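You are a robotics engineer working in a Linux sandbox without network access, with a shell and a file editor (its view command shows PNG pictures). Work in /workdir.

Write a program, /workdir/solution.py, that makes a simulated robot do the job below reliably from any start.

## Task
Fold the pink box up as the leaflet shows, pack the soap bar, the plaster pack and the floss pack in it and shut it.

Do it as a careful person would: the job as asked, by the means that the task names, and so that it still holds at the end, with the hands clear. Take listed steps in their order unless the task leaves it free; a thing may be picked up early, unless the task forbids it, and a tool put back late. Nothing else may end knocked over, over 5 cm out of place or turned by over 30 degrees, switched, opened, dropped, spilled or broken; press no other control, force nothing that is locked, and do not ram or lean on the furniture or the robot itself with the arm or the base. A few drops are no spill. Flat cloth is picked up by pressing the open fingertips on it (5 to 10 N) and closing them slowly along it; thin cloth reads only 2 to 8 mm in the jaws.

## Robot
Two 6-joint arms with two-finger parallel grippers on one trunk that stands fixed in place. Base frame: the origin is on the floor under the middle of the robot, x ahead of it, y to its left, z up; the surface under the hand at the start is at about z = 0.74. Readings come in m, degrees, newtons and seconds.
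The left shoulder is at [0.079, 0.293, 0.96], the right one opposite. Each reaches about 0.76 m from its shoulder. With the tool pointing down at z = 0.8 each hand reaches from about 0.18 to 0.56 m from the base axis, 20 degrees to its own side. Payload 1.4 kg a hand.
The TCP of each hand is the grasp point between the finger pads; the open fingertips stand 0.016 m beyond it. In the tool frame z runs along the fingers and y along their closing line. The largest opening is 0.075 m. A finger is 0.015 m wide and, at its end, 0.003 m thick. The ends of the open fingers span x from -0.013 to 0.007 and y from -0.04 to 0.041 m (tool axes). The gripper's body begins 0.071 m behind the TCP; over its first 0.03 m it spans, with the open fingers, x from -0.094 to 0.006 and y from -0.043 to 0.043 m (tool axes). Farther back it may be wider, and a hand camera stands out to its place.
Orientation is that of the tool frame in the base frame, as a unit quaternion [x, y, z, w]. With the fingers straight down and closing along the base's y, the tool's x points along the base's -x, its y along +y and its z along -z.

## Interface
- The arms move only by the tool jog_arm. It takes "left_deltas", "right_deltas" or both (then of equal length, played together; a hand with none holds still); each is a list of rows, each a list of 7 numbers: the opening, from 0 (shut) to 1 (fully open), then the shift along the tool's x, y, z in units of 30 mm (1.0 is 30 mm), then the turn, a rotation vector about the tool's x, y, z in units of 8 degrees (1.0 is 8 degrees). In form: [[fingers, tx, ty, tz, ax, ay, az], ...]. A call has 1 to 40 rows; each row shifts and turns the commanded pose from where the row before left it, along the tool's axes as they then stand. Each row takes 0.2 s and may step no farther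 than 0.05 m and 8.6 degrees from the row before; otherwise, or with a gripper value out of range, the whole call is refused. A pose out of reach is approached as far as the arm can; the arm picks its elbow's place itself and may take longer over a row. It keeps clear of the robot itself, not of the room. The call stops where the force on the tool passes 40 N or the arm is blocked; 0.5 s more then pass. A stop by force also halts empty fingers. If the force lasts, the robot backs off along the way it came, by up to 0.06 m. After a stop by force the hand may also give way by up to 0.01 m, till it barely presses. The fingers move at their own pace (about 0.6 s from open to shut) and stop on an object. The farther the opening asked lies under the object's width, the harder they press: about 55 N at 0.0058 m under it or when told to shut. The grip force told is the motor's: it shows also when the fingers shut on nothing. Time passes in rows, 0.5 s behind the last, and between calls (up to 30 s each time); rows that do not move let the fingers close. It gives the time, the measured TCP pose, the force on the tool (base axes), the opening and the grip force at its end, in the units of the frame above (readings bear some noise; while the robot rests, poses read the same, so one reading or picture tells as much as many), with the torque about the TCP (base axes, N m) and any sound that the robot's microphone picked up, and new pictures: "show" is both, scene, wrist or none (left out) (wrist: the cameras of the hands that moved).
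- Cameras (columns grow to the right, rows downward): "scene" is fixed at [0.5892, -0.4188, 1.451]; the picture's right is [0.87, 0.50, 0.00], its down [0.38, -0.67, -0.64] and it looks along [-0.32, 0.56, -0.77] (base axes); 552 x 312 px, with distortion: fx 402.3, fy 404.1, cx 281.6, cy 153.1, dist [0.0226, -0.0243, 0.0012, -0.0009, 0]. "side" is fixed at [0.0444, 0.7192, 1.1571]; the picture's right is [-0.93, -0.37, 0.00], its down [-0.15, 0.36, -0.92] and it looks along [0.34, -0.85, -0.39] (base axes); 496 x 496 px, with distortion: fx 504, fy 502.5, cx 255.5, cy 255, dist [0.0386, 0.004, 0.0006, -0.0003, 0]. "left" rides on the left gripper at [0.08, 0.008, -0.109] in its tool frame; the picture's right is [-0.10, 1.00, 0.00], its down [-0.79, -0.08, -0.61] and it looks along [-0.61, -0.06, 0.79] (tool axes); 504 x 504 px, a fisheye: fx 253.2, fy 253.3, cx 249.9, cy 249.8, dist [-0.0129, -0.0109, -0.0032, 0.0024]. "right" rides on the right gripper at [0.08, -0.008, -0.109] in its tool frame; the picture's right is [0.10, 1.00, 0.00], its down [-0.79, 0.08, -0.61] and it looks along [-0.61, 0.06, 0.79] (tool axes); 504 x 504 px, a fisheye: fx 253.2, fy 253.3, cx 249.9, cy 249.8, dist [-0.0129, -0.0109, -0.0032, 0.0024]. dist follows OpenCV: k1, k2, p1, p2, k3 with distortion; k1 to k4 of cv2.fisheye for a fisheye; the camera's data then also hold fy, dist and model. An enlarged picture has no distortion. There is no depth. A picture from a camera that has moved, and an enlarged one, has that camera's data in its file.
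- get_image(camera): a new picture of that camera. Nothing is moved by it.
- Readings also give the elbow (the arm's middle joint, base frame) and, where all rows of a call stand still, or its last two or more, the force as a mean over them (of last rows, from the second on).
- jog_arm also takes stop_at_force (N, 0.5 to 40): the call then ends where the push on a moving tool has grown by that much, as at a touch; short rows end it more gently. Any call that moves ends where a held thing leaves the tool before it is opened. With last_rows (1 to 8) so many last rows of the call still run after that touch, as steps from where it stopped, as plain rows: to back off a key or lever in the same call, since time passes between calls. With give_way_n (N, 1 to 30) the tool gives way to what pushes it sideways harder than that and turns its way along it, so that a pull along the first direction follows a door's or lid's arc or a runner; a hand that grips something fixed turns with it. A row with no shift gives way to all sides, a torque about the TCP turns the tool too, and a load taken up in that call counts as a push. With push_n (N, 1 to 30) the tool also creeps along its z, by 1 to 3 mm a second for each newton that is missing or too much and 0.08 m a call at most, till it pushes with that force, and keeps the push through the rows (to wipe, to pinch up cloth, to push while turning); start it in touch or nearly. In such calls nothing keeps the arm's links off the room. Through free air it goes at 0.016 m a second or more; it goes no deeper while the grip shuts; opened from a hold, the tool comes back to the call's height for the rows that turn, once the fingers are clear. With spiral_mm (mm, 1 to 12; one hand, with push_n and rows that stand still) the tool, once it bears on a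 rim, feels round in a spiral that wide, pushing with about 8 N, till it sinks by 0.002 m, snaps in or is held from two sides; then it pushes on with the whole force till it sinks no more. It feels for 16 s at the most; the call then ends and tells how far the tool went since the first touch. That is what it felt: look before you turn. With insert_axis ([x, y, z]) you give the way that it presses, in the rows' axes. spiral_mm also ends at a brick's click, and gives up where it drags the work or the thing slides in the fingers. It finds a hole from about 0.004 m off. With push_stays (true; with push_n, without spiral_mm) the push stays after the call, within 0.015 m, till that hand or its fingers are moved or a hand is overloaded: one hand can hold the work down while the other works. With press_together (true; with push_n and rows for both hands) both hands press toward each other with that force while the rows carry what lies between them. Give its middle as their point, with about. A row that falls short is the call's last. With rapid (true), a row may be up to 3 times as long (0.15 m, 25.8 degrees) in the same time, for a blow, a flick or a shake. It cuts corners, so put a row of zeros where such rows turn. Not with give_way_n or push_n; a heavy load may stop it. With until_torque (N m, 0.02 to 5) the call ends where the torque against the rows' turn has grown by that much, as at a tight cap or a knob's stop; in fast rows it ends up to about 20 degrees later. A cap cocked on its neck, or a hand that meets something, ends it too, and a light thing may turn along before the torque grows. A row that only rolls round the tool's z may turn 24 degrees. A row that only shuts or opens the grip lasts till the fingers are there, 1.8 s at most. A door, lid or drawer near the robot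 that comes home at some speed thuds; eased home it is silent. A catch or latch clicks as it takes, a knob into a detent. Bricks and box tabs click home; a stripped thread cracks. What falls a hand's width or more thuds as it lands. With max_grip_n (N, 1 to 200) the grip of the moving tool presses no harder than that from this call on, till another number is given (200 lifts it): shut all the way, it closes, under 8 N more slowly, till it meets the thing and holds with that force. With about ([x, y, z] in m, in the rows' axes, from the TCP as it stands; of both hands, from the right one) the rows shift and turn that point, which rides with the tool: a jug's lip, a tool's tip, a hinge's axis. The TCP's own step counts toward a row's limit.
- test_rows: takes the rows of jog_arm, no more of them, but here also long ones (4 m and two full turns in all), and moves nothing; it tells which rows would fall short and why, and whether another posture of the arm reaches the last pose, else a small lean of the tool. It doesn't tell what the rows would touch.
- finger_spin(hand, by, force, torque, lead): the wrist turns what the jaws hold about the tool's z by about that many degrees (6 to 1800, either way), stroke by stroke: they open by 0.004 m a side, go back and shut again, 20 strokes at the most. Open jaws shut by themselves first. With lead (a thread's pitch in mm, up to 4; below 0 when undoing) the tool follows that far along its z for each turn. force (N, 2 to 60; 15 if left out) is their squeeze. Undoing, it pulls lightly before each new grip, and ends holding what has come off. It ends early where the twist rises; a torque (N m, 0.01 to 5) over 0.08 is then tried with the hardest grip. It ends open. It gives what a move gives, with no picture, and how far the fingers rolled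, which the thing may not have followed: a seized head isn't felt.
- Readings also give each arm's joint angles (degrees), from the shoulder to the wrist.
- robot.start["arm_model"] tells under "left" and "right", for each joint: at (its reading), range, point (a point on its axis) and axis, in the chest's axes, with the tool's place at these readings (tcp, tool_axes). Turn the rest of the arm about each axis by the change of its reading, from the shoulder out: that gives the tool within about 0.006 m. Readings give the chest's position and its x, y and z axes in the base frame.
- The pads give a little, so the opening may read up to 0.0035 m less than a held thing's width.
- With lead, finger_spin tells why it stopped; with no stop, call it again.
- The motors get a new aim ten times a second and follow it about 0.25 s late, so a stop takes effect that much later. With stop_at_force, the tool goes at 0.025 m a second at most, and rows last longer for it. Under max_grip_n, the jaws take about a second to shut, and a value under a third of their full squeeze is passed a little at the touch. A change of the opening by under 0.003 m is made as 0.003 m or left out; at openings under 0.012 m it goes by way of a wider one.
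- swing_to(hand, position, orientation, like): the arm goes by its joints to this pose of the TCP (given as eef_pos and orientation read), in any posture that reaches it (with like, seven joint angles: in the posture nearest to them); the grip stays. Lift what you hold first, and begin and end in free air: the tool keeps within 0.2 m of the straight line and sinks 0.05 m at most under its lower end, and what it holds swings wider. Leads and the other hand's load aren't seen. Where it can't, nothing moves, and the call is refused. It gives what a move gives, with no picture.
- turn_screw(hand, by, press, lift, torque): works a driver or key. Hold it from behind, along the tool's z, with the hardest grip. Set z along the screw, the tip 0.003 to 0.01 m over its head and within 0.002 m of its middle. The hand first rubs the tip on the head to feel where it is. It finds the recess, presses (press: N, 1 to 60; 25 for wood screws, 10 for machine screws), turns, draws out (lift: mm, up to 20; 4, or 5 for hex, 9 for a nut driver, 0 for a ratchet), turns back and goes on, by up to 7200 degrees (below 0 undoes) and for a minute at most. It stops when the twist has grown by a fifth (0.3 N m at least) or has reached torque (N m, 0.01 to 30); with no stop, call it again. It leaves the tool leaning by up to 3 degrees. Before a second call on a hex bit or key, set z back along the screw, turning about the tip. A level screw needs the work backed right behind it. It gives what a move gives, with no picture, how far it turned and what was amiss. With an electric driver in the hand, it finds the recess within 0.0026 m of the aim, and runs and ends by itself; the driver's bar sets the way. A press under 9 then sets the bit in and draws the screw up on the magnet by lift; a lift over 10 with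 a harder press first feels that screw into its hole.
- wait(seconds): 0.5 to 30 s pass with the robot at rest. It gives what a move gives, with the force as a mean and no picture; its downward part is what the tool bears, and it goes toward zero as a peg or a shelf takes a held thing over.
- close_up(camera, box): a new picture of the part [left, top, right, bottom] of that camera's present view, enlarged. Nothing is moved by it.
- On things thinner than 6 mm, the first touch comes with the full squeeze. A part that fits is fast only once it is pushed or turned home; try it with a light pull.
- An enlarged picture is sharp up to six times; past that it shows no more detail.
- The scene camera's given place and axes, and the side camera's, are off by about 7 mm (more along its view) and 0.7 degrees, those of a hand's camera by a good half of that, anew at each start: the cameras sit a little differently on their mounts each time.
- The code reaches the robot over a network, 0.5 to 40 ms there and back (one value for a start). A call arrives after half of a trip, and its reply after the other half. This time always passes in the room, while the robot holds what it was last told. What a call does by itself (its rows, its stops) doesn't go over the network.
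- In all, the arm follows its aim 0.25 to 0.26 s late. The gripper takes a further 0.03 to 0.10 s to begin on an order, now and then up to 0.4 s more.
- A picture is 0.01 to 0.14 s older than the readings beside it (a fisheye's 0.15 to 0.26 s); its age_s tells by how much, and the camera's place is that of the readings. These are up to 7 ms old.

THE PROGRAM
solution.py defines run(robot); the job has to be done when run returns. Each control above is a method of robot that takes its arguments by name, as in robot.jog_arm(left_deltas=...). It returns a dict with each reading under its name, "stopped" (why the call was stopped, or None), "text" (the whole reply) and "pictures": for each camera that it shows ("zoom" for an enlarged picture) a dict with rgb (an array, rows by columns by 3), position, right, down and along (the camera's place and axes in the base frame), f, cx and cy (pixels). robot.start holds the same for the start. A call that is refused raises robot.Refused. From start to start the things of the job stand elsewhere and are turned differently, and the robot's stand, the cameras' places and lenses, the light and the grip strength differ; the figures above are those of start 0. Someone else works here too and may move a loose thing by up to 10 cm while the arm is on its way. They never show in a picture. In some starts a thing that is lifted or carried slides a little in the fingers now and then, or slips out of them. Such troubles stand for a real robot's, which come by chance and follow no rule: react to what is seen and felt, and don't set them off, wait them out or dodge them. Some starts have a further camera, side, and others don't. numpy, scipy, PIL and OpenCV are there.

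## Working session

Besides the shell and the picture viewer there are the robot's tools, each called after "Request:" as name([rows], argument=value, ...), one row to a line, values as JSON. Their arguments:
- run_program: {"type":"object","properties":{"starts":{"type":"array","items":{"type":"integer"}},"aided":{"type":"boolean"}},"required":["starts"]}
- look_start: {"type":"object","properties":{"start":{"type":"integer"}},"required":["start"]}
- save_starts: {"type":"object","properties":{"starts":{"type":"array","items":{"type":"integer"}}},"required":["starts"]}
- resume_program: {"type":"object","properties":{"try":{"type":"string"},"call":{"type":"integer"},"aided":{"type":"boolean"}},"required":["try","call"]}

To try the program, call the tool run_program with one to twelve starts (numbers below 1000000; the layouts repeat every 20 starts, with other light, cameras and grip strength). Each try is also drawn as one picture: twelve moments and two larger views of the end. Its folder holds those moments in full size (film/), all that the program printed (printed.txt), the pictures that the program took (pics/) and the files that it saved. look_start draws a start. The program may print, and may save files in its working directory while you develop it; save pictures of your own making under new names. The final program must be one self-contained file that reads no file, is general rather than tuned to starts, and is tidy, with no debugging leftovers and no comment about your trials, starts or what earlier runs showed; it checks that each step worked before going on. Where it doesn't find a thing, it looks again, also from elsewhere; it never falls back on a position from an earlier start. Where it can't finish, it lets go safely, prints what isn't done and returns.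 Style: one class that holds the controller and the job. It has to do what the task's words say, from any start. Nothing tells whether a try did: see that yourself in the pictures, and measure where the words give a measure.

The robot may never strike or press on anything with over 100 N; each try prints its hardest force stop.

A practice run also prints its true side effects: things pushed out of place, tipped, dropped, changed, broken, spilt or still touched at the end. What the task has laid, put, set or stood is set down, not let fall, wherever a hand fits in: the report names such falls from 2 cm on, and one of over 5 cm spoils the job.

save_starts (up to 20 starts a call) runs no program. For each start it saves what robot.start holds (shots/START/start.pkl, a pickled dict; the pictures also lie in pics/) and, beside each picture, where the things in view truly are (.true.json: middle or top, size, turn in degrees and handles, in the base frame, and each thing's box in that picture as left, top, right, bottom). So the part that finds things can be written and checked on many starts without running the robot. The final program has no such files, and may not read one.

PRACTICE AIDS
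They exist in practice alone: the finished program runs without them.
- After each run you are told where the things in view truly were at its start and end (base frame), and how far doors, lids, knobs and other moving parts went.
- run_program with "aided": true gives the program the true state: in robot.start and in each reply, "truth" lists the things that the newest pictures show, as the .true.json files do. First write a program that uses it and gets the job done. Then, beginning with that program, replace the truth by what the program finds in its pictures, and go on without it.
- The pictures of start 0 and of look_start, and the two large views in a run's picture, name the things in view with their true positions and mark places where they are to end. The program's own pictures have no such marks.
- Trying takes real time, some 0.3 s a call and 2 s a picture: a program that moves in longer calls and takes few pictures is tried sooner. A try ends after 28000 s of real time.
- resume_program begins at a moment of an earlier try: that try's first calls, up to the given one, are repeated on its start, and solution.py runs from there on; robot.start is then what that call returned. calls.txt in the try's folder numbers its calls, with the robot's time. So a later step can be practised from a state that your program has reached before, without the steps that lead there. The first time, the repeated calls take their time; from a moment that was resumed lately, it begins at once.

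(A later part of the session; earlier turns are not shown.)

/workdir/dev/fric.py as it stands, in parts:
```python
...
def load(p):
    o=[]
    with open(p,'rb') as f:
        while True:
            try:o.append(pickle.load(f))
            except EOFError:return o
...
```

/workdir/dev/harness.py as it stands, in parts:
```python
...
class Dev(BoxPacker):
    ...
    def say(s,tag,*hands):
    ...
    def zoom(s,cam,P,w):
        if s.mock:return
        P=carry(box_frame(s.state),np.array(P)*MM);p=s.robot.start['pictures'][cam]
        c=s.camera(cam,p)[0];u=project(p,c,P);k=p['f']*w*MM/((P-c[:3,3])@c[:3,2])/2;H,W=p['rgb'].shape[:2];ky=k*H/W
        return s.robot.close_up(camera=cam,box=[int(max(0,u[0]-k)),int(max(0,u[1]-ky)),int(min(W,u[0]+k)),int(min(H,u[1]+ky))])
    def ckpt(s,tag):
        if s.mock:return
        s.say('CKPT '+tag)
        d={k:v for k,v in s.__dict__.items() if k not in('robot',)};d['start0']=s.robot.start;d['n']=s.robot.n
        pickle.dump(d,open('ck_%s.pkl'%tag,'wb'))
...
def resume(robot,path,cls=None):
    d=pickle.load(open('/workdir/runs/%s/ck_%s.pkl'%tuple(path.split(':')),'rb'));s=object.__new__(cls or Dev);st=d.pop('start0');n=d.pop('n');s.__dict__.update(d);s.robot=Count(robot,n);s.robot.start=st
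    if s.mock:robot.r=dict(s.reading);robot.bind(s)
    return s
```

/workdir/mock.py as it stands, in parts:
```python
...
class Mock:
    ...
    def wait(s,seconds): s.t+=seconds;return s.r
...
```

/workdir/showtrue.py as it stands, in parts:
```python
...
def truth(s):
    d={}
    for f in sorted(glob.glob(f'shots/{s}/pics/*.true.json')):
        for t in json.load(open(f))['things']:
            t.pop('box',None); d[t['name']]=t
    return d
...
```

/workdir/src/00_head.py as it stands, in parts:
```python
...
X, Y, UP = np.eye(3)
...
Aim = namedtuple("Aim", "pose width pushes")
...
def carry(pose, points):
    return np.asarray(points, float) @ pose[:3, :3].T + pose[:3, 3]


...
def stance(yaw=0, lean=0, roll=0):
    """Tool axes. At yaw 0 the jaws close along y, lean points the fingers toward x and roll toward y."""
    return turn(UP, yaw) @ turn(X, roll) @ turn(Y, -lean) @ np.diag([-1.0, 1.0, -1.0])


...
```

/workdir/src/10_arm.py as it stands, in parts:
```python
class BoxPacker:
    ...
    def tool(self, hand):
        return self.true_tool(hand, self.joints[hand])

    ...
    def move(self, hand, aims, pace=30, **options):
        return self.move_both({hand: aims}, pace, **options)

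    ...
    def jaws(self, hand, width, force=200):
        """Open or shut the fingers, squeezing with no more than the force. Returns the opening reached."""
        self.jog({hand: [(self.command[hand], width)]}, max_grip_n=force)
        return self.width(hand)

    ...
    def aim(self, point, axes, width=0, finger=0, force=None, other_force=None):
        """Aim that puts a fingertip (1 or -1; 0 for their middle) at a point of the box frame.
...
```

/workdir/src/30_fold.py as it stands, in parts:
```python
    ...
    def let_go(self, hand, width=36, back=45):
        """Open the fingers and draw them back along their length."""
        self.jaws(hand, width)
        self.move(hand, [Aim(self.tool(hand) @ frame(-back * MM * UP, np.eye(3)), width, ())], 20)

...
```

```bash
cd /workdir && cat dev/harness.py dev/tail.py dev/a1.py dev/a2.py mk.sh last.sh; cat mock.py
```

```text
import pickle, time, inspect
np.set_printoptions(precision=1, suppress=True, linewidth=190)
SHORT={'far side':'FS','near side':'NS','far front ear':'ff','near front ear':'nf','far back ear':'fb','near back ear':'nb','front wall':'FW','wall top':'WT','inner wall':'IW','back wall':'BW','lid':'LID','far wing':'fw','near wing':'nw','flap':'FL'}
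def truth_name(k,handed):
    f,n=('right','left') if handed>0 else ('left','right')
    return k.replace('far',f).replace('near ',n+' ').replace('wing','lid wing').replace('flap','lid flap')
class Dev(BoxPacker):
    verbose=1;cheat=False;finger=0
    def truth(s,r=None):
        d=s.__dict__.setdefault('known',{})
        d.update({t['name'].replace('pink box ',''):t for t in (r or s.reading).get('truth',[])});return d
    def true_shape(s):
        t=s.truth();b=t.get('pink box');sh=s.state[:SHAPE].copy()
        if b is None or s.mock:return sh
        sh[:2]=b['centre'][:2];sh[3]=np.radians(b['yaw'])
        for k in SHORT:
            n=truth_name(k,sh[HANDED])
            if n in t:sh[FOLD[k]]=np.radians(t[n]['now'])
        return sh
    @property
    def mock(s): return type(s.robot.r).__name__=='Mock'
    def say(s,tag,*hands):
        if s.mock:return
        t=s.truth();b=t.get('pink box');o='%5.1f #%d %s:'%(s.reading['time'],s.robot.n,tag)
        for h in hands:o+=' %s%s w%.1f F%s'%(h[0].upper(),s.fingertip(h,s.finger),s.width(h),np.round(s.reading[h+'_force']).astype(int))
        if b:
            sh=s.true_shape();o+=' box(%.0f %.0f %.1f t%.0f)'%(sh[0]*1000,sh[1]*1000,b['yaw'],b['tilt'])
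            o+=' '+' '.join('%s%.0f'%(SHORT[k],np.degrees(sh[FOLD[k]])) for k in SHORT if abs(sh[FOLD[k]])>0.015)
        ex=[l for l in s.reading['text'].split('\n') if not l.startswith(('left_','right_','chest','time','stops so','left joints','right joints','truth'))]
        print(o,*[e[:200] for e in ex])
    def box_from_truth(s):
        t=s.truth(s.robot.start)['pink box'];s.state[:5]=t['centre'][0],t['centre'][1],0.74,np.radians(t['yaw']),np.sign(np.cos(np.radians(t['yaw'])))
    def caller(s):
        own={n for n in dir(Dev) if n in Dev.__dict__}|{'move','move_both','jog','travel','settle','ease','follow','trace'}
        for f in inspect.stack(0)[2:]:
            if f.function not in own and not f.function.startswith('<'):return f.function
    def jog(s,steps,**k):
        if s.mock:s.robot.r.tag=s.caller()
        q0={h:s.read_joints(h) for h in steps};r=super().jog(steps,**k)
        if not s.mock:
            with open('jogs.pkl','ab') as f:pickle.dump(dict(n=s.robot.n,who=s.caller(),ok=r,q0=q0,steps=steps,reading={k:v for k,v in s.reading.items() if k not in('pictures','text','truth')}),f)
        if s.verbose>1 or not r or 'sound' in s.reading['text']:s.say(s.caller(),*steps)
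        return r
    def look(s,name,*a,**k):
        if s.mock:return
        s.before={k:(v.copy() if hasattr(v,'copy') else v) for k,v in s.__dict__.items() if k in('state','covariance','joints','slack')}
        t0=s.tool(name) if name in HANDS else None
        p=super().look(name,*a,**k)
        sh=s.true_shape();d=s.state[:SHAPE]-sh;d[3]=(d[3]+np.pi)%(2*np.pi)-np.pi
        pickle.dump(dict(s.before,name=name,picture=p,true=sh,after=s.state.copy(),reading={k:v for k,v in s.reading.items() if k not in('pictures','text')},model=s.model,chest=s.chest,mount=s.mount),open('look_%03d.pkl'%s.robot.n,'wb'))
        if s.verbose:print('   look #%d %s %s: err%s %.1f'%(s.robot.n,name,s.caller(),d[:3]*1000,np.degrees(d[3])),*['%s%+.0f'%(SHORT[k],np.degrees(d[FOLD[k]])) for k in SHORT if abs(d[FOLD[k]])>0.025],'' if t0 is None else 'hand%s'%((s.tool(name)-t0)[:3,3]*1000))
        if s.cheat:
            for k in SHORT:s.state[FOLD[k]]=sh[FOLD[k]]
        return p
    def zoom(s,cam,P,w):
        if s.mock:return
        P=carry(box_frame(s.state),np.array(P)*MM);p=s.robot.start['pictures'][cam]
        c=s.camera(cam,p)[0];u=project(p,c,P);k=p['f']*w*MM/((P-c[:3,3])@c[:3,2])/2;H,W=p['rgb'].shape[:2];ky=k*H/W
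        return s.robot.close_up(camera=cam,box=[int(max(0,u[0]-k)),int(max(0,u[1]-ky)),int(min(W,u[0]+k)),int(min(H,u[1]+ky))])
    def ckpt(s,tag):
        if s.mock:return
        s.say('CKPT '+tag)
        d={k:v for k,v in s.__dict__.items() if k not in('robot',)};d['start0']=s.robot.start;d['n']=s.robot.n
        pickle.dump(d,open('ck_%s.pkl'%tag,'wb'))
class Count:
    def __init__(s,r,n=0): s.r=r;s.n=n;s.start=r.start;s.Refused=r.Refused
    def __getattr__(s,k):
        def f(**kw):
            s.n+=1;return getattr(s.r,k)(**kw)
        return f
def fresh(robot,cls=None):
    s=(cls or Dev)(Count(robot))
    if s.mock:robot.bind(s)
    return s
def resume(robot,path,cls=None):
    d=pickle.load(open('/workdir/runs/%s/ck_%s.pkl'%tuple(path.split(':')),'rb'));s=object.__new__(cls or Dev);st=d.pop('start0');n=d.pop('n');s.__dict__.update(d);s.robot=Count(robot,n);s.robot.start=st
    if s.mock:robot.r=dict(s.reading);robot.bind(s)
    return s


_run=run
def run(robot):
    try: _run(robot)
    except Failed as e: print('FAILED',e)
    finally:
        if type(robot).__name__!='Mock': print(' '*2600)
def run(robot):
    s=fresh(robot);s.box_from_truth();s.cheat=True
    s.calibrate();s.ckpt('cal');s.fold_sides();s.ckpt('sides');s.fold_ears();s.ckpt('ears')
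    roller, holder = s.hand_at(-1), s.hand_at(1)
    s.start_fold(roller, ["wall top", "inner wall"], np.array([0, -184.2, 0]), 0, 69, 20);s.ckpt('pinched');s.verbose=2
    s.hold_upright(holder, -1, 45, stance(-90, 34, 3), 20);s.hook_inner_wall(roller);s.ckpt('hooked');s.finger=-1
    s.roll_front(roller);s.ckpt('rolled')
def run(robot):
    s=resume(robot,'033_start9:rolled');s.verbose=2;s.finger=-1;h='right'
    def palm(z,f,w,lean=-27):
        a=s.aim((-60,-83,z),stance(0,lean,0),w,-1)
        return a._replace(pushes=[(-f*UP,carry(a.pose,[-0.09,0,-0.065]))])
    s.move(h,[s.aim((-60,-83,24),stance(0,-24,1),20,-1,-6*UP),palm(24,14,20)],6)
    s.move('left',[Aim(s.tool('left'),0,())]);s.let_go('left')
    s.move(h,[palm(24,14,13)],6)
    for f in (22,27,30,32):
        s.move(h,[palm(23,f,13)],4);s.wait(2);s.say('w',h)
        if s.reading['right_force'][2]>33:break
    s.jaws(h,0,14)
    for i in range(3):s.wait(2);s.say('w',h)
    s.zoom('right',(0,-80,20),200);s.zoom('left',(0,-80,20),200);s.move(h,[Aim(s.tool(h),0,())]);s.let_go('right',30,60)
#!/bin/bash
cd /workdir
if [ -n "$1" ]; then cat src/*.py dev/harness.py "$@" dev/tail.py > solution.py; else cat src/*.py > solution.py; fi
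python3 -c "import solution"
#!/bin/bash
cd /workdir; for d in $(ls -d runs/* | tail -${1:-1}); do echo $d; grep -v '^ *$' $d/printed.txt | cut -c1-230; done; date
import pickle,sys,json,glob,numpy as np
from scipy.spatial.transform import Rotation as Rot
from scipy.spatial import ConvexHull
from showtrue import truth
def prism(levels): return np.array([(x,y,z) for z,xs,ys in levels for x in xs for y in ys],float)
def parts(w,sg=1):
    h=w/2;P={}
    for s in(-1,1):
        def lv(z,x0,t,i=0): return (z,(x0,7),(s*(h+i),s*(h+t)))
        P['tip%d'%s]=prism([lv(16,-3,2.5),lv(-18,-33,8)]);P['mid%d'%s]=prism([lv(-18,-33,8),lv(-42,-62,19)]);P['root%d'%s]=prism([lv(-42,-62,19),lv(-54,-94,24),lv(-68,-94,24)])
    P['body']=prism([(z,(-94,6),(-43,43)) for z in(-62,-86)])
    P['motor']=np.array([(-44+31*np.cos(a),31*np.sin(a),z) for a in np.arange(8)*np.pi/4+np.pi/8 for z in(-86,-190)])
    P['stalk']=prism([(z,(-15,80),(sg*8-5,sg*8+5)) for z in(-114,-125)])
    P['cam']=prism([(z,(73,104),(sg*8-13,sg*8+13)) for z in(-103,-135)])
    return P
_c={}
def solid(P):
    H=ConvexHull(P);E={tuple(sorted((s[i],s[(i+1)%3]))) for s in H.simplices for i in range(3)}
    pts=np.concatenate([np.linspace(P[a],P[b],max(2,int(np.linalg.norm(P[a]-P[b])/8))) for a,b in E])
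    return pts,np.unique(H.equations.round(4),axis=0)
def hand(w,sg):
    k=(round(w),sg)
    if k not in _c:_c[k]={n:solid(P) for n,P in parts(round(w),sg).items()}
    return _c[k]
def sd(eq,p): return (p@eq[:,:3].T+eq[:,3]).max(1).min()
class Mock:
    class Refused(Exception): pass
    def __init__(s,n,check=True):
        s.start=pickle.load(open(f'/workdir/shots/{n}/start.pkl','rb'));s.T=truth(n);s.start['truth']=list(s.T.values());s.r=dict(s.start);s.t=0;s.tag='';s.check=check;s.worst={};s.trace=[]
    def bind(s,job): s.job=job;s.P={h:job.command[h] for h in('left','right')};s.q={h:job.read_joints(h) for h in s.P};s.w={h:job.opening[h] for h in s.P}
    def note(s,k,d,lim):
        k=(s.tag,k[0]),k[1]
        if d<lim and d<s.worst.get(k[0],(99,))[0]:s.worst[k[0]]=(d,k[1],s.t)
    def collide(s,moved):
        import solution as S
        G={}
        for h in s.P:
            T=s.job.true_tool(h,s.q[h]).copy();T[:3,3]*=1000;_,pt,ax=s.job.forward(h,s.q[h]);pt=pt*1000
            balls=[(pt[4]+28*ax[4],42),(pt[3],45)]+[(p,35) for p in np.linspace(pt[2],pt[3],7)]
            G[h]=(T,np.linalg.inv(T),hand(s.w[h],1 if h=='left' else -1),balls)
        W={h:{n:S.carry(G[h][0],v[0]) for n,v in G[h][2].items()} for h in G}
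        for a,b in(('left','right'),('right','left')):
            allp=S.carry(G[a][1],np.concatenate(list(W[b].values())))
            for n,(p,eq) in G[a][2].items():
                s.note(('hands',a+n),sd(eq,allp),30)
                for c,r in G[b][3]:s.note(('hands',a+n+'-arm'),np.linalg.norm(W[a][n]-c,axis=1).min()-r,30)
            for c,r in G[a][3]:
                for c2,r2 in G[b][3]:s.note(('hands','arms'),np.linalg.norm(c-c2)-r-r2,30)
        poses,_=S.panel_poses(s.job.state)
        for h in moved:
            for n,p in W[h].items():
                s.note(('plate',h+n),np.maximum.reduce([p[:,0]-170,np.abs(p[:,1])-450,800-p[:,2],p[:,2]-853]).min(),8)
                if not n.startswith('tip'):s.note(('table',h+n),p[:,2].min()-740,8)
                for k,t in s.T.items():
                    if 'size' in t and not k.startswith('pink box') and 'centre' in t:
                        l=np.abs((p-np.array(t['centre'])*1000)@S.turn(S.UP,t['yaw']))-np.array(t['size'])*500
                        s.note((k,h+n),l.max(1).min(),3)
            for k,T in poses.items():
                if k not in _c:
                    o=S.outline(k);g=np.stack(np.meshgrid(*[np.linspace(o[:,i].min(),o[:,i].max(),14) for i in(0,1)],[0]),-1).reshape(-1,3);_c[k]=g[S.on_panel(k,g,1e-4)]
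                p=S.carry(G[h][1],S.carry(T,_c[k])*1000)
                for n,(_,eq) in G[h][2].items():
                    if not n.startswith('tip'):s.note((k,h+n),sd(eq,p)-1.5,2)
    def report(s):
        for (tag,k),(d,n,t) in s.worst.items():print('  near: t=%.0f %s: %s / %s %.0f'%(t,tag,k,n,d))
    def jog_arm(s,left_deltas=None,right_deltas=None,**k):
        import solution as S
        r=dict(s.r);r['pictures']={};D={h:v for h,v in(('left',left_deltas),('right',right_deltas)) if v}
        for i in range(len(next(iter(D.values())))):
            for h in D:
                w=D[h][i]
                assert np.linalg.norm(w[1:4])*.03<=0.05 and np.linalg.norm(w[4:])*8<=8.6 and 0<=w[0]<=1,w
                s.P[h]=s.P[h]@S.nudge(np.r_[np.array(w[1:4])*.03,np.radians(w[4:])*8]);q=s.job.inverse(h,s.P[h],s.q[h])
                if s.job.joint_room(h,q)<0: print('MOCK: limit',s.tag,h,s.P[h][:3,3]*1000,None if q is None else np.degrees(q))
                if q is not None:s.q[h]=q
                if not(k.get('max_grip_n',200)<200 or s.__dict__.get('hold'+h)):s.w[h]=w[0]*75
                if 'max_grip_n' in k:
                    s.__dict__['hold'+h]=k['max_grip_n']<200
                    s.w[h]=s.w[h]-8 if k['max_grip_n']<200 else w[0]*75
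                r[h+'_width']=s.w[h]/1000
            s.t+=.2
            if s.check:s.collide(D)
        for h in D:r[h+'_eef_pos']=s.P[h][:3,3].tolist();r[h+'_orientation']=Rot.from_matrix(s.P[h][:3,:3]).as_quat().tolist();r[h+'_joint angles']=np.insert(np.degrees(s.q[h]),2,0).tolist()
        s.t+=.5;r['time']=s.t;r['stopped']=None;s.r=r;return r
    def wait(s,seconds): s.t+=seconds;return s.r
    def get_image(s,camera):
        p=dict(s.start['pictures'][camera]);p['rgb']=p['rgb']*0+100;return {'pictures':{camera:p},'text':'','stopped':None}
    def close_up(s,camera,box): return {'pictures':{'zoom':s.get_image(camera)['pictures'][camera]}}
def job(n,cls='Dev'):
    import solution as S
    return S.fresh(Mock(n),getattr(S,cls))
if __name__=='__main__':
    import solution as S
    S.COMPLIANCE=S.COMPLIANCE*0
    for a in sys.argv[1:]:
        if a=='-':continue
        m=Mock(int(a),'-' not in sys.argv);print('start',a);S.run(m);m.report();print('  mock time %.0f'%m.t)
```

```bash
cd /workdir && cat > dev/a2.py <<'E'
def run(robot):
    s=resume(robot,'033_start9:rolled');s.verbose=2;s.finger=-1;h='right'
    def palm(z,f,w,lean=-27):
        a=s.aim((-60,-83,z),stance(0,lean,0),max(w,9),-1)
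        return a._replace(width=w,pushes=[(-f*UP,carry(a.pose,[-0.09,0,-0.065]))])
    s.move(h,[s.aim((-60,-83,24),stance(0,-24,1),20,-1,-6*UP),palm(24,14,20)],6)
    s.move('left',[Aim(s.tool('left'),0,())]);s.let_go('left')
    s.move(h,[palm(24,12,13)],6)
    s.jaws(h,0,12);s.wait(1);s.say('sq',h);s.ckpt('sq')
    for f in (18,24,28,31):
        s.move(h,[palm(23,f,0)],4);s.wait(2);s.say('w',h)
        if s.reading['right_force'][2]>33:break
    s.zoom('left',(0,-80,20),200)
    s.jaws(h,0,5)
    for i in range(2):s.wait(2);s.say('w',h)
    s.jaws(h,0,25)
    for i in range(2):s.wait(2);s.say('w',h)
    s.move(h,[Aim(s.tool(h),0,())]);s.jaws(h,30);s.wait(2);s.say('end',h)
E
./mk.sh dev/a2.py
```

```text
(no output)
```

Request:
resume_program(try="033_start9", call=208, aided=true)

```text
start 9: the program ran to its end; ended at 404 s after 25 calls; force stops 0; side effects: postbox inner is still touched; postbox roll is still touched; picture: runs/038_start9/film.png
truly, at the start (base frame, m): pink box middle [0.413, -0.05, 0.741], turned 0.0 degrees; soap bar middle [0.602, 0.194, 0.75], turned -98.0 degrees; pink box inside top [0.413, -0.048, 0.743], turned 0.0 degrees; plaster pack middle [0.596, 0.064, 0.749], turned -96.0 degrees; floss pack middle [0.607, -0.034, 0.749], turned -93.0 degrees; pink box left lid wing middle [0.312, 0.16, 0.741], turned to 0.0 degrees (shut 90.0, open 0.0); pink box left side middle [0.302, -0.05, 0.741], turned to 0.0 degrees (shut 90.0, open 0.0); pink box lid middle [0.413, 0.157, 0.741], turned to 0.0 degrees (shut 90.0, open 0.0); pink box left front ear middle [0.302, -0.158, 0.741], turned to -0.0 degrees (shut 90.0, open 0.0); pink box lid flap middle [0.412, 0.254, 0.741], turned to 0.0 degrees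 (shut 90.0, open 0.0); pink box front wall middle [0.413, -0.156, 0.741], turned to -0.0 degrees (shut 90.0, open 0.0); pink box back wall middle [0.413, 0.056, 0.741], turned to -0.0 degrees (shut 90.0, open 0.0); pink box left back ear middle [0.302, 0.056, 0.741], turned to 0.0 degrees (shut 90.0, open 0.0); pink box wall top middle [0.413, -0.184, 0.741], turned to -0.0 degrees (shut 90.0, open 0.0); pink box inner wall middle [0.413, -0.212, 0.741], turned to 0.0 degrees (shut 90.0, open 0.0); pink box right lid wing middle [0.513, 0.161, 0.741], turned to 0.0 degrees (shut 90.0, open 0.0)
truly, at the end (base frame, m): pink box middle [0.364, -0.038, 0.741], turned -1.0 degrees; soap bar middle [0.602, 0.194, 0.75], turned -98.0 degrees; pink box inside top [0.364, -0.036, 0.743], turned -1.0 degrees; plaster pack middle [0.596, 0.064, 0.749], turned -96.0 degrees; floss pack middle [0.607, -0.034, 0.749], turned -93.0 degrees; pink box left front ear middle [0.304, -0.115, 0.767], turned to 89.5 degrees (shut 90.0, open 0.0); pink box left back ear middle [0.304, 0.044, 0.767], turned to 84.7 degrees (shut 90.0, open 0.0); pink box inner wall middle [0.363, -0.106, 0.771], turned to 101.7 degrees (shut 90.0, open 0.0); pink box front wall middle [0.363, -0.12, 0.766], turned to 88.8 degrees (shut 90.0, open 0.0); pink box wall top middle [0.363, -0.117, 0.792], turned to 59.0 degrees (shut 90.0, open 0.0); pink box left side middle [0.276, -0.036, 0.766], turned to 87.3 degrees (shut 90.0, open 0.0); pink box right front ear middle [0.421, -0.117, 0.767], turned to 89.5 degrees (shut 90.0, open 0.0); pink box back wall middle [0.365, 0.069, 0.741], turned to -0.0 degrees (shut 90.0, open 0.0); pink box left lid wing middle [0.266, 0.174, 0.742], turned to 0.0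 degrees (shut 90.0, open 0.0); pink box right back ear middle [0.425, 0.041, 0.767], turned to 87.5 degrees (shut 90.0, open 0.0); pink box right side middle [0.451, -0.039, 0.766], turned to 87.3 degrees (shut 90.0, open 0.0)
truly, parts that move: pink box left lid wing turns from 90 (shut) to 0 (open) degrees: 0 at the start, 0 to 0 on the way, 0 at the end; pink box left side turns from 90 (shut) to 0 (open) degrees: 0 at the start, 0 to 88.3 on the way, 87.3 at the end; pink box lid turns from 90 (shut) to 0 (open) degrees: 0 at the start, 0 to 0 on the way, 0 at the end; pink box left front ear turns from 90 (shut) to 0 (open) degrees: -0 at the start, -0 to 90.2 on the way, 89.5 at the end; pink box lid flap turns from 90 (shut) to 0 (open) degrees: 0 at the start, 0 to 0 on the way, 0 at the end; pink box front wall turns from 90 (shut) to 0 (open) degrees: -0 at the start, -0 to 90.5 on the way, 88.8 at the end; pink box back wall turns from 90 (shut) to 0 (open) degrees: -0 at the start, -1.4 to -0 on the way, -0 at the end; pink box left back ear turns from 90 (shut) to 0 (open) degrees: 0 at the start, 0 to 88.1 on the way, 84.7 at the end
```

```bash
cd /workdir && ./last.sh
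```

```text
runs/038_start9
363.8 #209 run: R[-58.7 -83.8  27.3] w20.0 F[-2 -1 18] box(365 -37 -2.0 t0) FS87 NS87 ff90 nf90 fb88 nb88 FW90 WT40 IW122
365.1 #210 run: L[-87.9  44.5  20. ] w2.3 F[ 0 -1  0] box(365 -37 -2.0 t0) FS87 NS87 ff90 nf90 fb88 nb88 FW90 WT40 IW121
366.0 #211 jaws: L[-107.    45.5   18. ] w36.3 F[ 2 -1  0] box(365 -37 -2.0 t0) FS87 NS87 ff90 nf90 fb88 nb88 FW90 WT40 IW121
367.1 #212 let_go: L[-109.6   69.6   53.2] w36.3 F[ 2 -1 -1] box(365 -37 -2.0 t0) FS87 NS87 ff90 nf90 fb88 nb85 FW90 WT40 IW121
367.9 #213 run: R[-58.4 -81.3  27.7] w13.6 F[ 2  0 14] box(366 -36 -3.0 t1) FS87 NS87 ff90 nf90 fb88 nb85 FW90 WT45 IW124 BW-1
369.1 #214 jaws: R[-58.2 -81.9  27.2] w13.6 F[ 2  1 14] box(366 -37 -3.0 t1) FS88 NS88 ff90 nf90 fb88 nb85 FW90 WT47 IW123 BW-1
370.6 #215 sq: R[-58.2 -81.9  27.3] w13.3 F[ 2  1 14] box(366 -37 -3.0 t1) FS88 NS88 ff90 nf90 fb88 nb85 FW90 WT48 IW122 BW-1
370.6 #215 CKPT sq: box(366 -37 -3.0 t1) FS88 NS88 ff90 nf90 fb88 nb85 FW90 WT48 IW122 BW-1
372.7 #216 run: R[-57.9 -82.5  26.1] w12.6 F[-1  1 21] box(366 -37 -3.0 t1) FS88 NS88 ff90 nf90 fb88 nb85 FW90 WT51 IW121 BW-1
375.2 #217 w: R[-58.8 -83.2  25.6] w12.2 F[ 1  1 21] box(366 -37 -3.0 t2) FS88 NS88 ff90 nf90 fb88 nb85 FW90 WT53 IW121 BW-1
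377.0 #218 run: R[-59.3 -84.1  24.6] w11.3 F[ 1  1 28] box(366 -37 -3.0 t3) FS88 NS88 ff90 nf90 fb88 nb85 FW90 WT57 IW119 BW-1
379.5 #219 w: R[-59.2 -84.2  24.3] w11.3 F[ 1  1 26] box(367 -37 -3.0 t2) FS88 NS88 ff90 nf90 fb88 nb85 FW90 WT60 IW117 BW-1
380.6 #220 run: R[-60.7 -85.3  20.2] w11.7 F[-2  2 30] box(367 -37 -3.0 t1) FS88 NS88 ff90 nf90 fb88 nb85 FW90 WT65 IW112 BW-1
383.2 #221 w: R[-60.6 -85.4  20. ] w12.0 F[ 0  2 28] box(367 -37 -3.0 t1) FS88 NS88 ff90 nf90 fb88 nb85 FW90 WT68 IW109 BW-1
384.1 #222 run: R[-60.8 -85.1  19.6] w12.0 F[ 0  2 32] box(367 -37 -3.0 t1) FS88 NS88 ff90 nf90 fb88 nb85 FW90 WT70 IW107 BW-1
386.6 #223 w: R[-60.8 -85.3  19.6] w12.0 F[-1  2 33] box(367 -37 -3.0 t1) FS88 NS88 ff90 nf90 fb88 nb85 FW90 WT70 IW107 BW-1
387.4 #225 jaws: R[-60.6 -85.2  19.3] w12.0 F[-1  2 33] box(367 -38 -4.0 t1) FS88 NS88 ff90 nf90 fb88 nb85 FW90 WT70 IW107
389.9 #226 w: R[-60.5 -85.2  19. ] w12.2 F[-2  3 33] box(367 -38 -4.0 t0) FS88 NS88 ff90 nf90 fb88 nb85 FW90 WT70 IW107
392.4 #227 w: R[-60.5 -85.2  19. ] w12.2 F[ 0  3 33] box(367 -38 -4.0 t0) FS88 NS88 ff90 nf90 fb88 nb85 FW90 WT70 IW107
393.7 #228 jaws: R[-60.4 -84.9  19. ] w11.3 F[ 0  3 32] box(367 -38 -4.0 t0) FS88 NS88 ff90 nf90 fb88 nb85 FW90 WT70 IW107
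396.2 #229 w: R[-60.4 -84.9  19. ] w11.3 F[ 0  2 32] box(367 -38 -4.0 t0) FS88 NS88 ff90 nf90 fb88 nb85 FW90 WT70 IW107
398.7 #230 w: R[-60.4 -84.9  19. ] w11.3 F[ 0  2 33] box(368 -38 -4.0 t0) FS88 NS88 ff90 nf90 fb88 nb85 FW90 WT70 IW107
400.3 #231 run: R[-57.5 -82.3  24.4] w8.7 F[1 0 1] box(365 -37 -2.0 t0) FS88 NS88 ff90 nf90 fb88 nb85 FW90 WT69 IW111
401.3 #232 jaws: R[-57.4 -93.1  25.1] w29.9 F[0 0 3] box(364 -38 -1.0 t0) FS87 NS87 ff90 nf90 fb88 nb85 FW89 WT59 IW102
403.8 #233 end: R[-57.4 -93.1  25.2] w29.9 F[0 0 3] box(364 -38 -1.0 t0) FS87 NS87 ff90 nf90 fb88 nb85 FW89 WT59 IW102
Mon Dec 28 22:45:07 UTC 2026
```

```bash
cd /workdir && cat > dev/a2.py <<'E'
def run(robot):
    s=resume(robot,'033_start9:rolled');s.verbose=2;s.finger=-1;h='right'
    def palm(z,f,w,lean=-27):
        a=s.aim((-60,-83,z),stance(0,lean,0),max(w,9),-1)
        return a._replace(width=w,pushes=[(-f*UP,carry(a.pose,[-0.09,0,-0.065]))])
    s.move(h,[s.aim((-60,-83,24),stance(0,-24,1),20,-1,-6*UP),palm(24,14,20)],6)
    s.move('left',[Aim(s.tool('left'),0,())]);s.let_go('left')
    s.move(h,[palm(24,12,13)],6)
    s.jaws(h,0,16)
    for k in range(3):
        for f in (24,31):
            s.move(h,[palm(23,f,0)],4);s.wait(2);s.say('w',h)
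        s.move(h,[palm(23,8,0)],4);s.wait(1);s.say('rel',h)
        if k==1:s.jaws(h,0,8)
    s.zoom('left',(0,-80,20),200)
    s.move(h,[Aim(s.tool(h),0,())]);s.jaws(h,30);s.wait(2);s.say('end',h)
E
./mk.sh dev/a2.py
```

```text
(no output)
```

Request:
resume_program(try="033_start9", call=208, aided=true)

```text
start 9: the program ran to its end; ended at 417 s after 29 calls; force stops 0; side effects: none; picture: runs/039_start9/film.png
truly, at the start (base frame, m): pink box middle [0.413, -0.05, 0.741], turned 0.0 degrees; soap bar middle [0.602, 0.194, 0.75], turned -98.0 degrees; pink box inside top [0.413, -0.048, 0.743], turned 0.0 degrees; plaster pack middle [0.596, 0.064, 0.749], turned -96.0 degrees; floss pack middle [0.607, -0.034, 0.749], turned -93.0 degrees; pink box left lid wing middle [0.312, 0.16, 0.741], turned to 0.0 degrees (shut 90.0, open 0.0); pink box left side middle [0.302, -0.05, 0.741], turned to 0.0 degrees (shut 90.0, open 0.0); pink box lid middle [0.413, 0.157, 0.741], turned to 0.0 degrees (shut 90.0, open 0.0); pink box left front ear middle [0.302, -0.158, 0.741], turned to -0.0 degrees (shut 90.0, open 0.0); pink box lid flap middle [0.412, 0.254, 0.741], turned to 0.0 degrees (shut 90.0, open 0.0); pink box front wall middle [0.413, -0.156, 0.741], turned to -0.0 degrees (shut 90.0, open 0.0); pink box back wall middle [0.413, 0.056, 0.741], turned to -0.0 degrees (shut 90.0, open 0.0); pink box left back ear middle [0.302, 0.056, 0.741], turned to 0.0 degrees (shut 90.0, open 0.0); pink box wall top middle [0.413, -0.184, 0.741], turned to -0.0 degrees (shut 90.0, open 0.0); pink box inner wall middle [0.413, -0.212, 0.741], turned to 0.0 degrees (shut 90.0, open 0.0); pink box right lid wing middle [0.513, 0.161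, 0.741], turned to 0.0 degrees (shut 90.0, open 0.0)
truly, at the end (base frame, m): pink box middle [0.364, -0.037, 0.742], turned -2.0 degrees; soap bar middle [0.602, 0.194, 0.75], turned -98.0 degrees; pink box inside top [0.364, -0.035, 0.743], turned -2.0 degrees; plaster pack middle [0.596, 0.064, 0.749], turned -96.0 degrees; floss pack middle [0.607, -0.034, 0.749], turned -93.0 degrees; pink box left front ear middle [0.303, -0.113, 0.767], turned to 89.6 degrees (shut 90.0, open 0.0); pink box front wall middle [0.361, -0.119, 0.766], turned to 89.5 degrees (shut 90.0, open 0.0); pink box inner wall middle [0.361, -0.111, 0.767], turned to 98.5 degrees (shut 90.0, open 0.0); pink box left back ear middle [0.307, 0.045, 0.767], turned to 85.8 degrees (shut 90.0, open 0.0); pink box wall top middle [0.361, -0.115, 0.791], turned to 80.6 degrees (shut 90.0, open 0.0); pink box left side middle [0.277, -0.034, 0.766], turned to 88.8 degrees (shut 90.0, open 0.0); pink box right front ear middle [0.419, -0.117, 0.767], turned to 89.6 degrees (shut 90.0, open 0.0); pink box back wall middle [0.368, 0.069, 0.742], turned to -0.0 degrees (shut 90.0, open 0.0); pink box left lid wing middle [0.271, 0.177, 0.742], turned to 0.0 degrees (shut 90.0, open 0.0); pink box right back ear middle [0.426, 0.04, 0.767], turned to 87.5 degrees (shut 90.0, open 0.0); pink box right side middle [0.451, -0.04, 0.766], turned to 88.8 degrees (shut 90.0, open 0.0)
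truly, parts that move: pink box left lid wing turns from 90 (shut) to 0 (open) degrees: 0 at the start, 0 to 0 on the way, 0 at the end; pink box left side turns from 90 (shut) to 0 (open) degrees: 0 at the start, 0 to 88.8 on the way, 88.8 at the end; pink box lid turns from 90 (shut) to 0 (open) degrees: 0 at the start, 0 to 0 on the way, 0 at the end; pink box left front ear turns from 90 (shut) to 0 (open) degrees: -0 at the start, -0 to 90.2 on the way, 89.6 at the end; pink box lid flap turns from 90 (shut) to 0 (open) degrees: 0 at the start, 0 to 0 on the way, 0 at the end; pink box front wall turns from 90 (shut) to 0 (open) degrees: -0 at the start, -0 to 90.5 on the way, 89.5 at the end; pink box back wall turns from 90 (shut) to 0 (open) degrees: -0 at the start, -1.7 to -0 on the way, -0 at the end; pink box left back ear turns from 90 (shut) to 0 (open) degrees: 0 at the start, 0 to 88.1 on the way, 85.8 at the end
```

```bash
cd /workdir && ./last.sh
```

```text
runs/039_start9
363.8 #209 run: R[-58.7 -83.8  27.3] w20.0 F[-2 -1 18] box(365 -37 -2.0 t0) FS87 NS87 ff90 nf90 fb88 nb88 FW90 WT40 IW122
365.1 #210 run: L[-87.7  44.5  20.1] w2.3 F[0 0 0] box(365 -37 -2.0 t0) FS87 NS87 ff90 nf90 fb88 nb88 FW90 WT40 IW121
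366.0 #211 jaws: L[-107.4   45.9   18. ] w36.3 F[ 2 -1  0] box(365 -37 -2.0 t0) FS87 NS87 ff90 nf90 fb88 nb88 FW90 WT40 IW121
367.2 #212 let_go: L[-109.1   69.7   53.1] w36.3 F[0 0 1] box(365 -37 -2.0 t0) FS87 NS87 ff90 nf90 fb88 nb86 FW90 WT40 IW121
367.9 #213 run: R[-58.1 -81.6  27.6] w13.8 F[ 3  0 16] box(366 -36 -3.0 t1) FS87 NS87 ff90 nf90 fb88 nb86 FW90 WT45 IW124 BW-1
368.8 #214 jaws: R[-58.3 -81.9  26.9] w12.9 F[ 2  1 14] box(366 -36 -3.0 t1) FS88 NS88 ff90 nf90 fb88 nb86 FW90 WT48 IW123 BW-1
371.1 #215 run: R[-59.4 -84.5  24.6] w10.8 F[ 4  2 27] box(366 -37 -3.0 t3) FS88 NS88 ff90 nf90 fb88 nb86 FW90 WT56 IW121 BW-2
373.7 #216 w: R[-59.4 -84.5  24.4] w10.6 F[ 1  2 27] box(366 -37 -3.0 t3) FS88 NS88 ff90 nf90 fb88 nb86 FW90 WT58 IW120 BW-2
375.2 #217 run: R[-61.2 -85.3  21.2] w10.6 F[ 1  2 34] box(366 -37 -3.0 t3) FS88 NS88 ff90 nf90 fb88 nb86 FW90 WT60 IW119 BW-2
377.7 #218 w: R[-61.3 -85.4  21.1] w10.6 F[ 0  2 34] box(367 -37 -3.0 t2) FS88 NS88 ff90 nf90 fb88 nb86 FW90 WT60 IW118 BW-2
381.2 #219 run: R[-58.2 -82.2  26.1] w9.2 F[ 0  0 10] box(367 -37 -3.0 t1) FS88 NS88 ff90 nf90 fb88 nb86 FW90 WT61 IW118 BW-2
382.8 #220 rel: R[-58.2 -82.2  26.1] w9.2 F[-1  0 10] box(367 -37 -3.0 t1) FS88 NS88 ff90 nf90 fb88 nb86 FW90 WT61 IW118 BW-2
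385.5 #221 run: R[-59.4 -83.5  23.8] w9.2 F[-1  0 27] box(367 -37 -3.0 t1) FS88 NS88 ff90 nf90 fb88 nb86 FW90 WT61 IW118 BW-1
388.0 #222 w: R[-59.4 -83.5  23.8] w9.2 F[ 0  1 27] box(367 -37 -3.0 t1) FS88 NS88 ff90 nf90 fb88 nb86 FW90 WT62 IW118 BW-1
389.6 #223 run: R[-61.1 -84.5  20.6] w9.4 F[-2  2 32] box(367 -38 -4.0 t1) FS88 NS88 ff90 nf90 fb88 nb86 FW90 WT64 IW116 BW-1
392.1 #224 w: R[-61.1 -84.7  20.6] w9.4 F[ 0  1 33] box(367 -38 -4.0 t1) FS88 NS88 ff90 nf90 fb88 nb86 FW90 WT66 IW114
395.6 #225 run: R[-58.2 -82.1  25.4] w9.4 F[1 0 8] box(367 -38 -4.0 t1) FS88 NS88 ff90 nf90 fb88 nb86 FW90 WT67 IW113 BW-1
397.1 #226 rel: R[-58.3 -82.2  25.2] w9.4 F[ 0  0 10] box(367 -38 -4.0 t1) FS88 NS88 ff90 nf90 fb88 nb86 FW90 WT67 IW113 BW-1
398.4 #227 jaws: R[-58.3 -82.4  25.2] w9.7 F[ 1  0 10] box(367 -38 -4.0 t1) FS88 NS88 ff90 nf90 fb88 nb86 FW90 WT67 IW113 BW-1
401.1 #228 run: R[-59.3 -83.7  21.7] w9.9 F[-3  3 26] box(367 -38 -4.0 t0) FS89 NS89 ff90 nf90 fb88 nb86 FW90 WT81 IW100 heard: click, click
403.6 #229 w: R[-59.4 -83.6  21.7] w9.9 F[-2  1 26] box(367 -38 -4.0 t0) FS89 NS89 ff90 nf90 fb88 nb86 FW90 WT81 IW100
405.2 #230 run: R[-61.4 -84.8  18.9] w9.9 F[ 1  2 32] box(367 -38 -4.0 t0) FS89 NS89 ff90 nf90 fb88 nb86 FW90 WT81 IW99
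407.7 #231 w: R[-61.4 -84.8  18.8] w9.9 F[ 2  3 32] box(367 -38 -4.0 t0) FS89 NS89 ff90 nf90 fb88 nb86 FW90 WT82 IW99
411.2 #232 run: R[-58.1 -82.5  23.4] w9.9 F[-1  0  9] box(367 -38 -4.0 t0) FS89 NS89 ff90 nf90 fb88 nb86 FW90 WT82 IW99
412.8 #233 rel: R[-58.1 -82.4  23.5] w9.9 F[-1  0 10] box(367 -38 -4.0 t0) FS89 NS89 ff90 nf90 fb88 nb86 FW90 WT82 IW99
413.5 #235 run: R[-58.9 -82.9  24.5] w9.4 F[-1  0  0] box(364 -38 -2.0 t0) FS89 NS89 ff90 nf90 fb88 nb86 FW90 WT82 IW99
414.4 #236 jaws: R[-59.2 -93.8  24.4] w30.4 F[-1  0  0] box(364 -37 -2.0 t0) FS89 NS89 ff90 nf90 fb88 nb86 FW90 WT81 IW98
417.0 #237 end: R[-59.2 -93.8  24.4] w30.4 F[-1  0  0] box(364 -37 -2.0 t0) FS89 NS89 ff90 nf90 fb88 nb86 FW90 WT81 IW98
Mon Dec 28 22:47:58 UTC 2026
```

```bash
cd /workdir && python3 - <<'E'
import pickle
f=open('runs/039_start9/jogs.pkl','rb')
while True:
    try:d=pickle.load(f)
    except EOFError:break
    if d['n'] in(227,228):print(d['n'],{k:v for k,v in d['reading'].items() if not k.startswith(('left','right','chest'))})
s=pickle.load(open('shots/9/start.pkl','rb'));print(s['arm_model']['left']['range'],s['arm_model']['right']['range'])
E
grep -n -i -B1 -A1 click runs/039_start9/calls.txt | cut -c1-200 | head; cat showtrue.py | head -30
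python3 - <<'E'
import sys;sys.path.insert(0,'/workdir')
from showtrue import truth
for n in range(20):
    T=truth(n);b=T['pink box']
    print(n,'box %.3f %.3f %4.0f |'%(b['centre'][0],b['centre'][1],b['yaw']),' | '.join('%s %.3f %.3f %4.0f'%(k[:5],*T[k]['centre'][:2],T[k]['yaw']) for k in('soap bar','plaster pack','floss pack') if k in T),'|',' '.join('%s(%.2f %.2f)'%(k[:8],*T[k]['centre'][:2]) for k in T if 'centre' in T[k] and not k.startswith(('pink','soap','plaster','floss'))))
E
```

```text
227 {'stopped': None, 'time': 398.4}
228 {'stopped': None, 'time': 401.1, 'heard': 'click, click'}
[[-148.0, 173.0], [-88.0, 118.0], [0.0, 0.0], [2.0, 175.0], [-88.0, 88.0], [2.0, 178.0], [-118.0, 118.0]] [[-148.0, 173.0], [-88.0, 118.0], [0.0, 0.0], [2.0, 175.0], [-88.0, 88.0], [2.0, 178.0], [-118.0, 118.0]]
import json,glob,pickle,sys
import numpy as np
def truth(s):
    d={}
    for f in sorted(glob.glob(f'shots/{s}/pics/*.true.json')):
        for t in json.load(open(f))['things']:
            t.pop('box',None); d[t['name']]=t
    return d
if __name__=='__main__':
    allk={}
    for s in range(20):
        d=truth(s)
        st=pickle.load(open(f'shots/{s}/start.pkl','rb'))
        print(s, list(st['pictures']), st['chest position'])
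        for k in d:
            allk.setdefault(k,s)
            if 'size' in d[k]: print('   ',k,d[k].get('centre',d[k].get('top')),d[k]['size'],d[k]['yaw'])
    print(allk)
    st=pickle.load(open(f'shots/0/start.pkl','rb'))
    for k,v in st.items():
        if k!='pictures': print(k,v)
    print({k:(v if k!='rgb' else v.shape) for k,v in st['pictures']['left'].items()})
0 box 0.306 -0.026    0 | soap  0.489 0.173   87 | plast 0.505 -0.013  -90 | floss 0.500 -0.121 -112 | 
1 box 0.300 0.032  161 | soap  0.501 0.209  -96 | plast 0.493 -0.046  -54 | floss 0.444 -0.157  -81 | 
2 box 0.304 -0.175    6 | soap  0.504 0.048  -94 | plast 0.500 -0.296  111 | floss 0.489 -0.121  -79 | 
3 box 0.285 0.048   -9 | soap  0.502 0.144  -87 | plast 0.475 -0.045  -83 | floss 0.430 -0.157 -116 | 
4 box 0.481 -0.008   10 | soap  0.652 0.114  -86 | plast 0.661 0.000  -90 | floss 0.661 -0.110  -88 | 
5 box 0.329 -0.015    7 | soap  0.549 0.208   98 | plast 0.529 0.059  -75 | floss 0.548 -0.097 -102 | 
6 box 0.288 0.081   23 | soap  0.502 0.191  -96 | plast 0.505 0.039  -98 | floss 0.453 -0.120  -66 | 
7 box 0.272 0.030   17 | soap  0.498 0.164  -96 | plast 0.497 0.064 -101 | floss 0.455 -0.178 -124 | 
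8 box 0.388 0.067   -7 | soap  0.600 0.198  -83 | plast 0.589 0.036  -93 | floss 0.520 -0.118   55 | 
9 box 0.413 -0.050    0 | soap  0.602 0.194  -98 | plast 0.596 0.064  -96 | floss 0.607 -0.034  -93 | 
10 box 0.356 -0.039   28 | soap  0.549 0.044 -102 | plast 0.561 -0.100  -90 | floss 0.492 -0.272    1 | 
11 box 0.471 0.019   14 | soap  0.650 0.125  -75 | plast 0.661 -0.050  -90 | floss 0.617 -0.254   51 | 
12 box 0.296 -0.041   -4 | soap  0.505 0.155  -89 | plast 0.479 0.058  -95 | floss 0.494 -0.128  -88 | 
13 box 0.444 -0.187   15 | soap  0.650 0.018 -101 | plast 0.644 0.134   22 | floss 0.633 -0.109  -99 | teal t-s(0.55 0.51)
14 box 0.302 -0.099   -3 | soap  0.496 0.018 -110 | plast 0.500 -0.128 -101 | floss 0.496 -0.240 -105 | 
15 box 0.427 -0.083    4 | soap  0.649 0.071  -92 | plast 0.625 -0.111 -117 | floss 0.577 -0.261  -77 | 
16 box 0.351 0.019   18 | soap  0.552 0.071 -108 | plast 0.556 -0.090  -88 | floss 0.468 -0.211 -110 | 
17 box 0.322 -0.004   10 | soap  0.502 0.074  -99 | plast 0.510 -0.026  -94 | floss 0.470 -0.231  -68 | 
18 box 0.352 0.038    6 | soap  0.553 0.132  -90 | plast 0.556 0.004  -99 | floss 0.537 -0.106 -109 | 
19 box 0.319 0.059   11 | soap  0.499 0.205  111 | plast 0.512 0.072  -91 | floss 0.508 -0.044  -74 | 
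```

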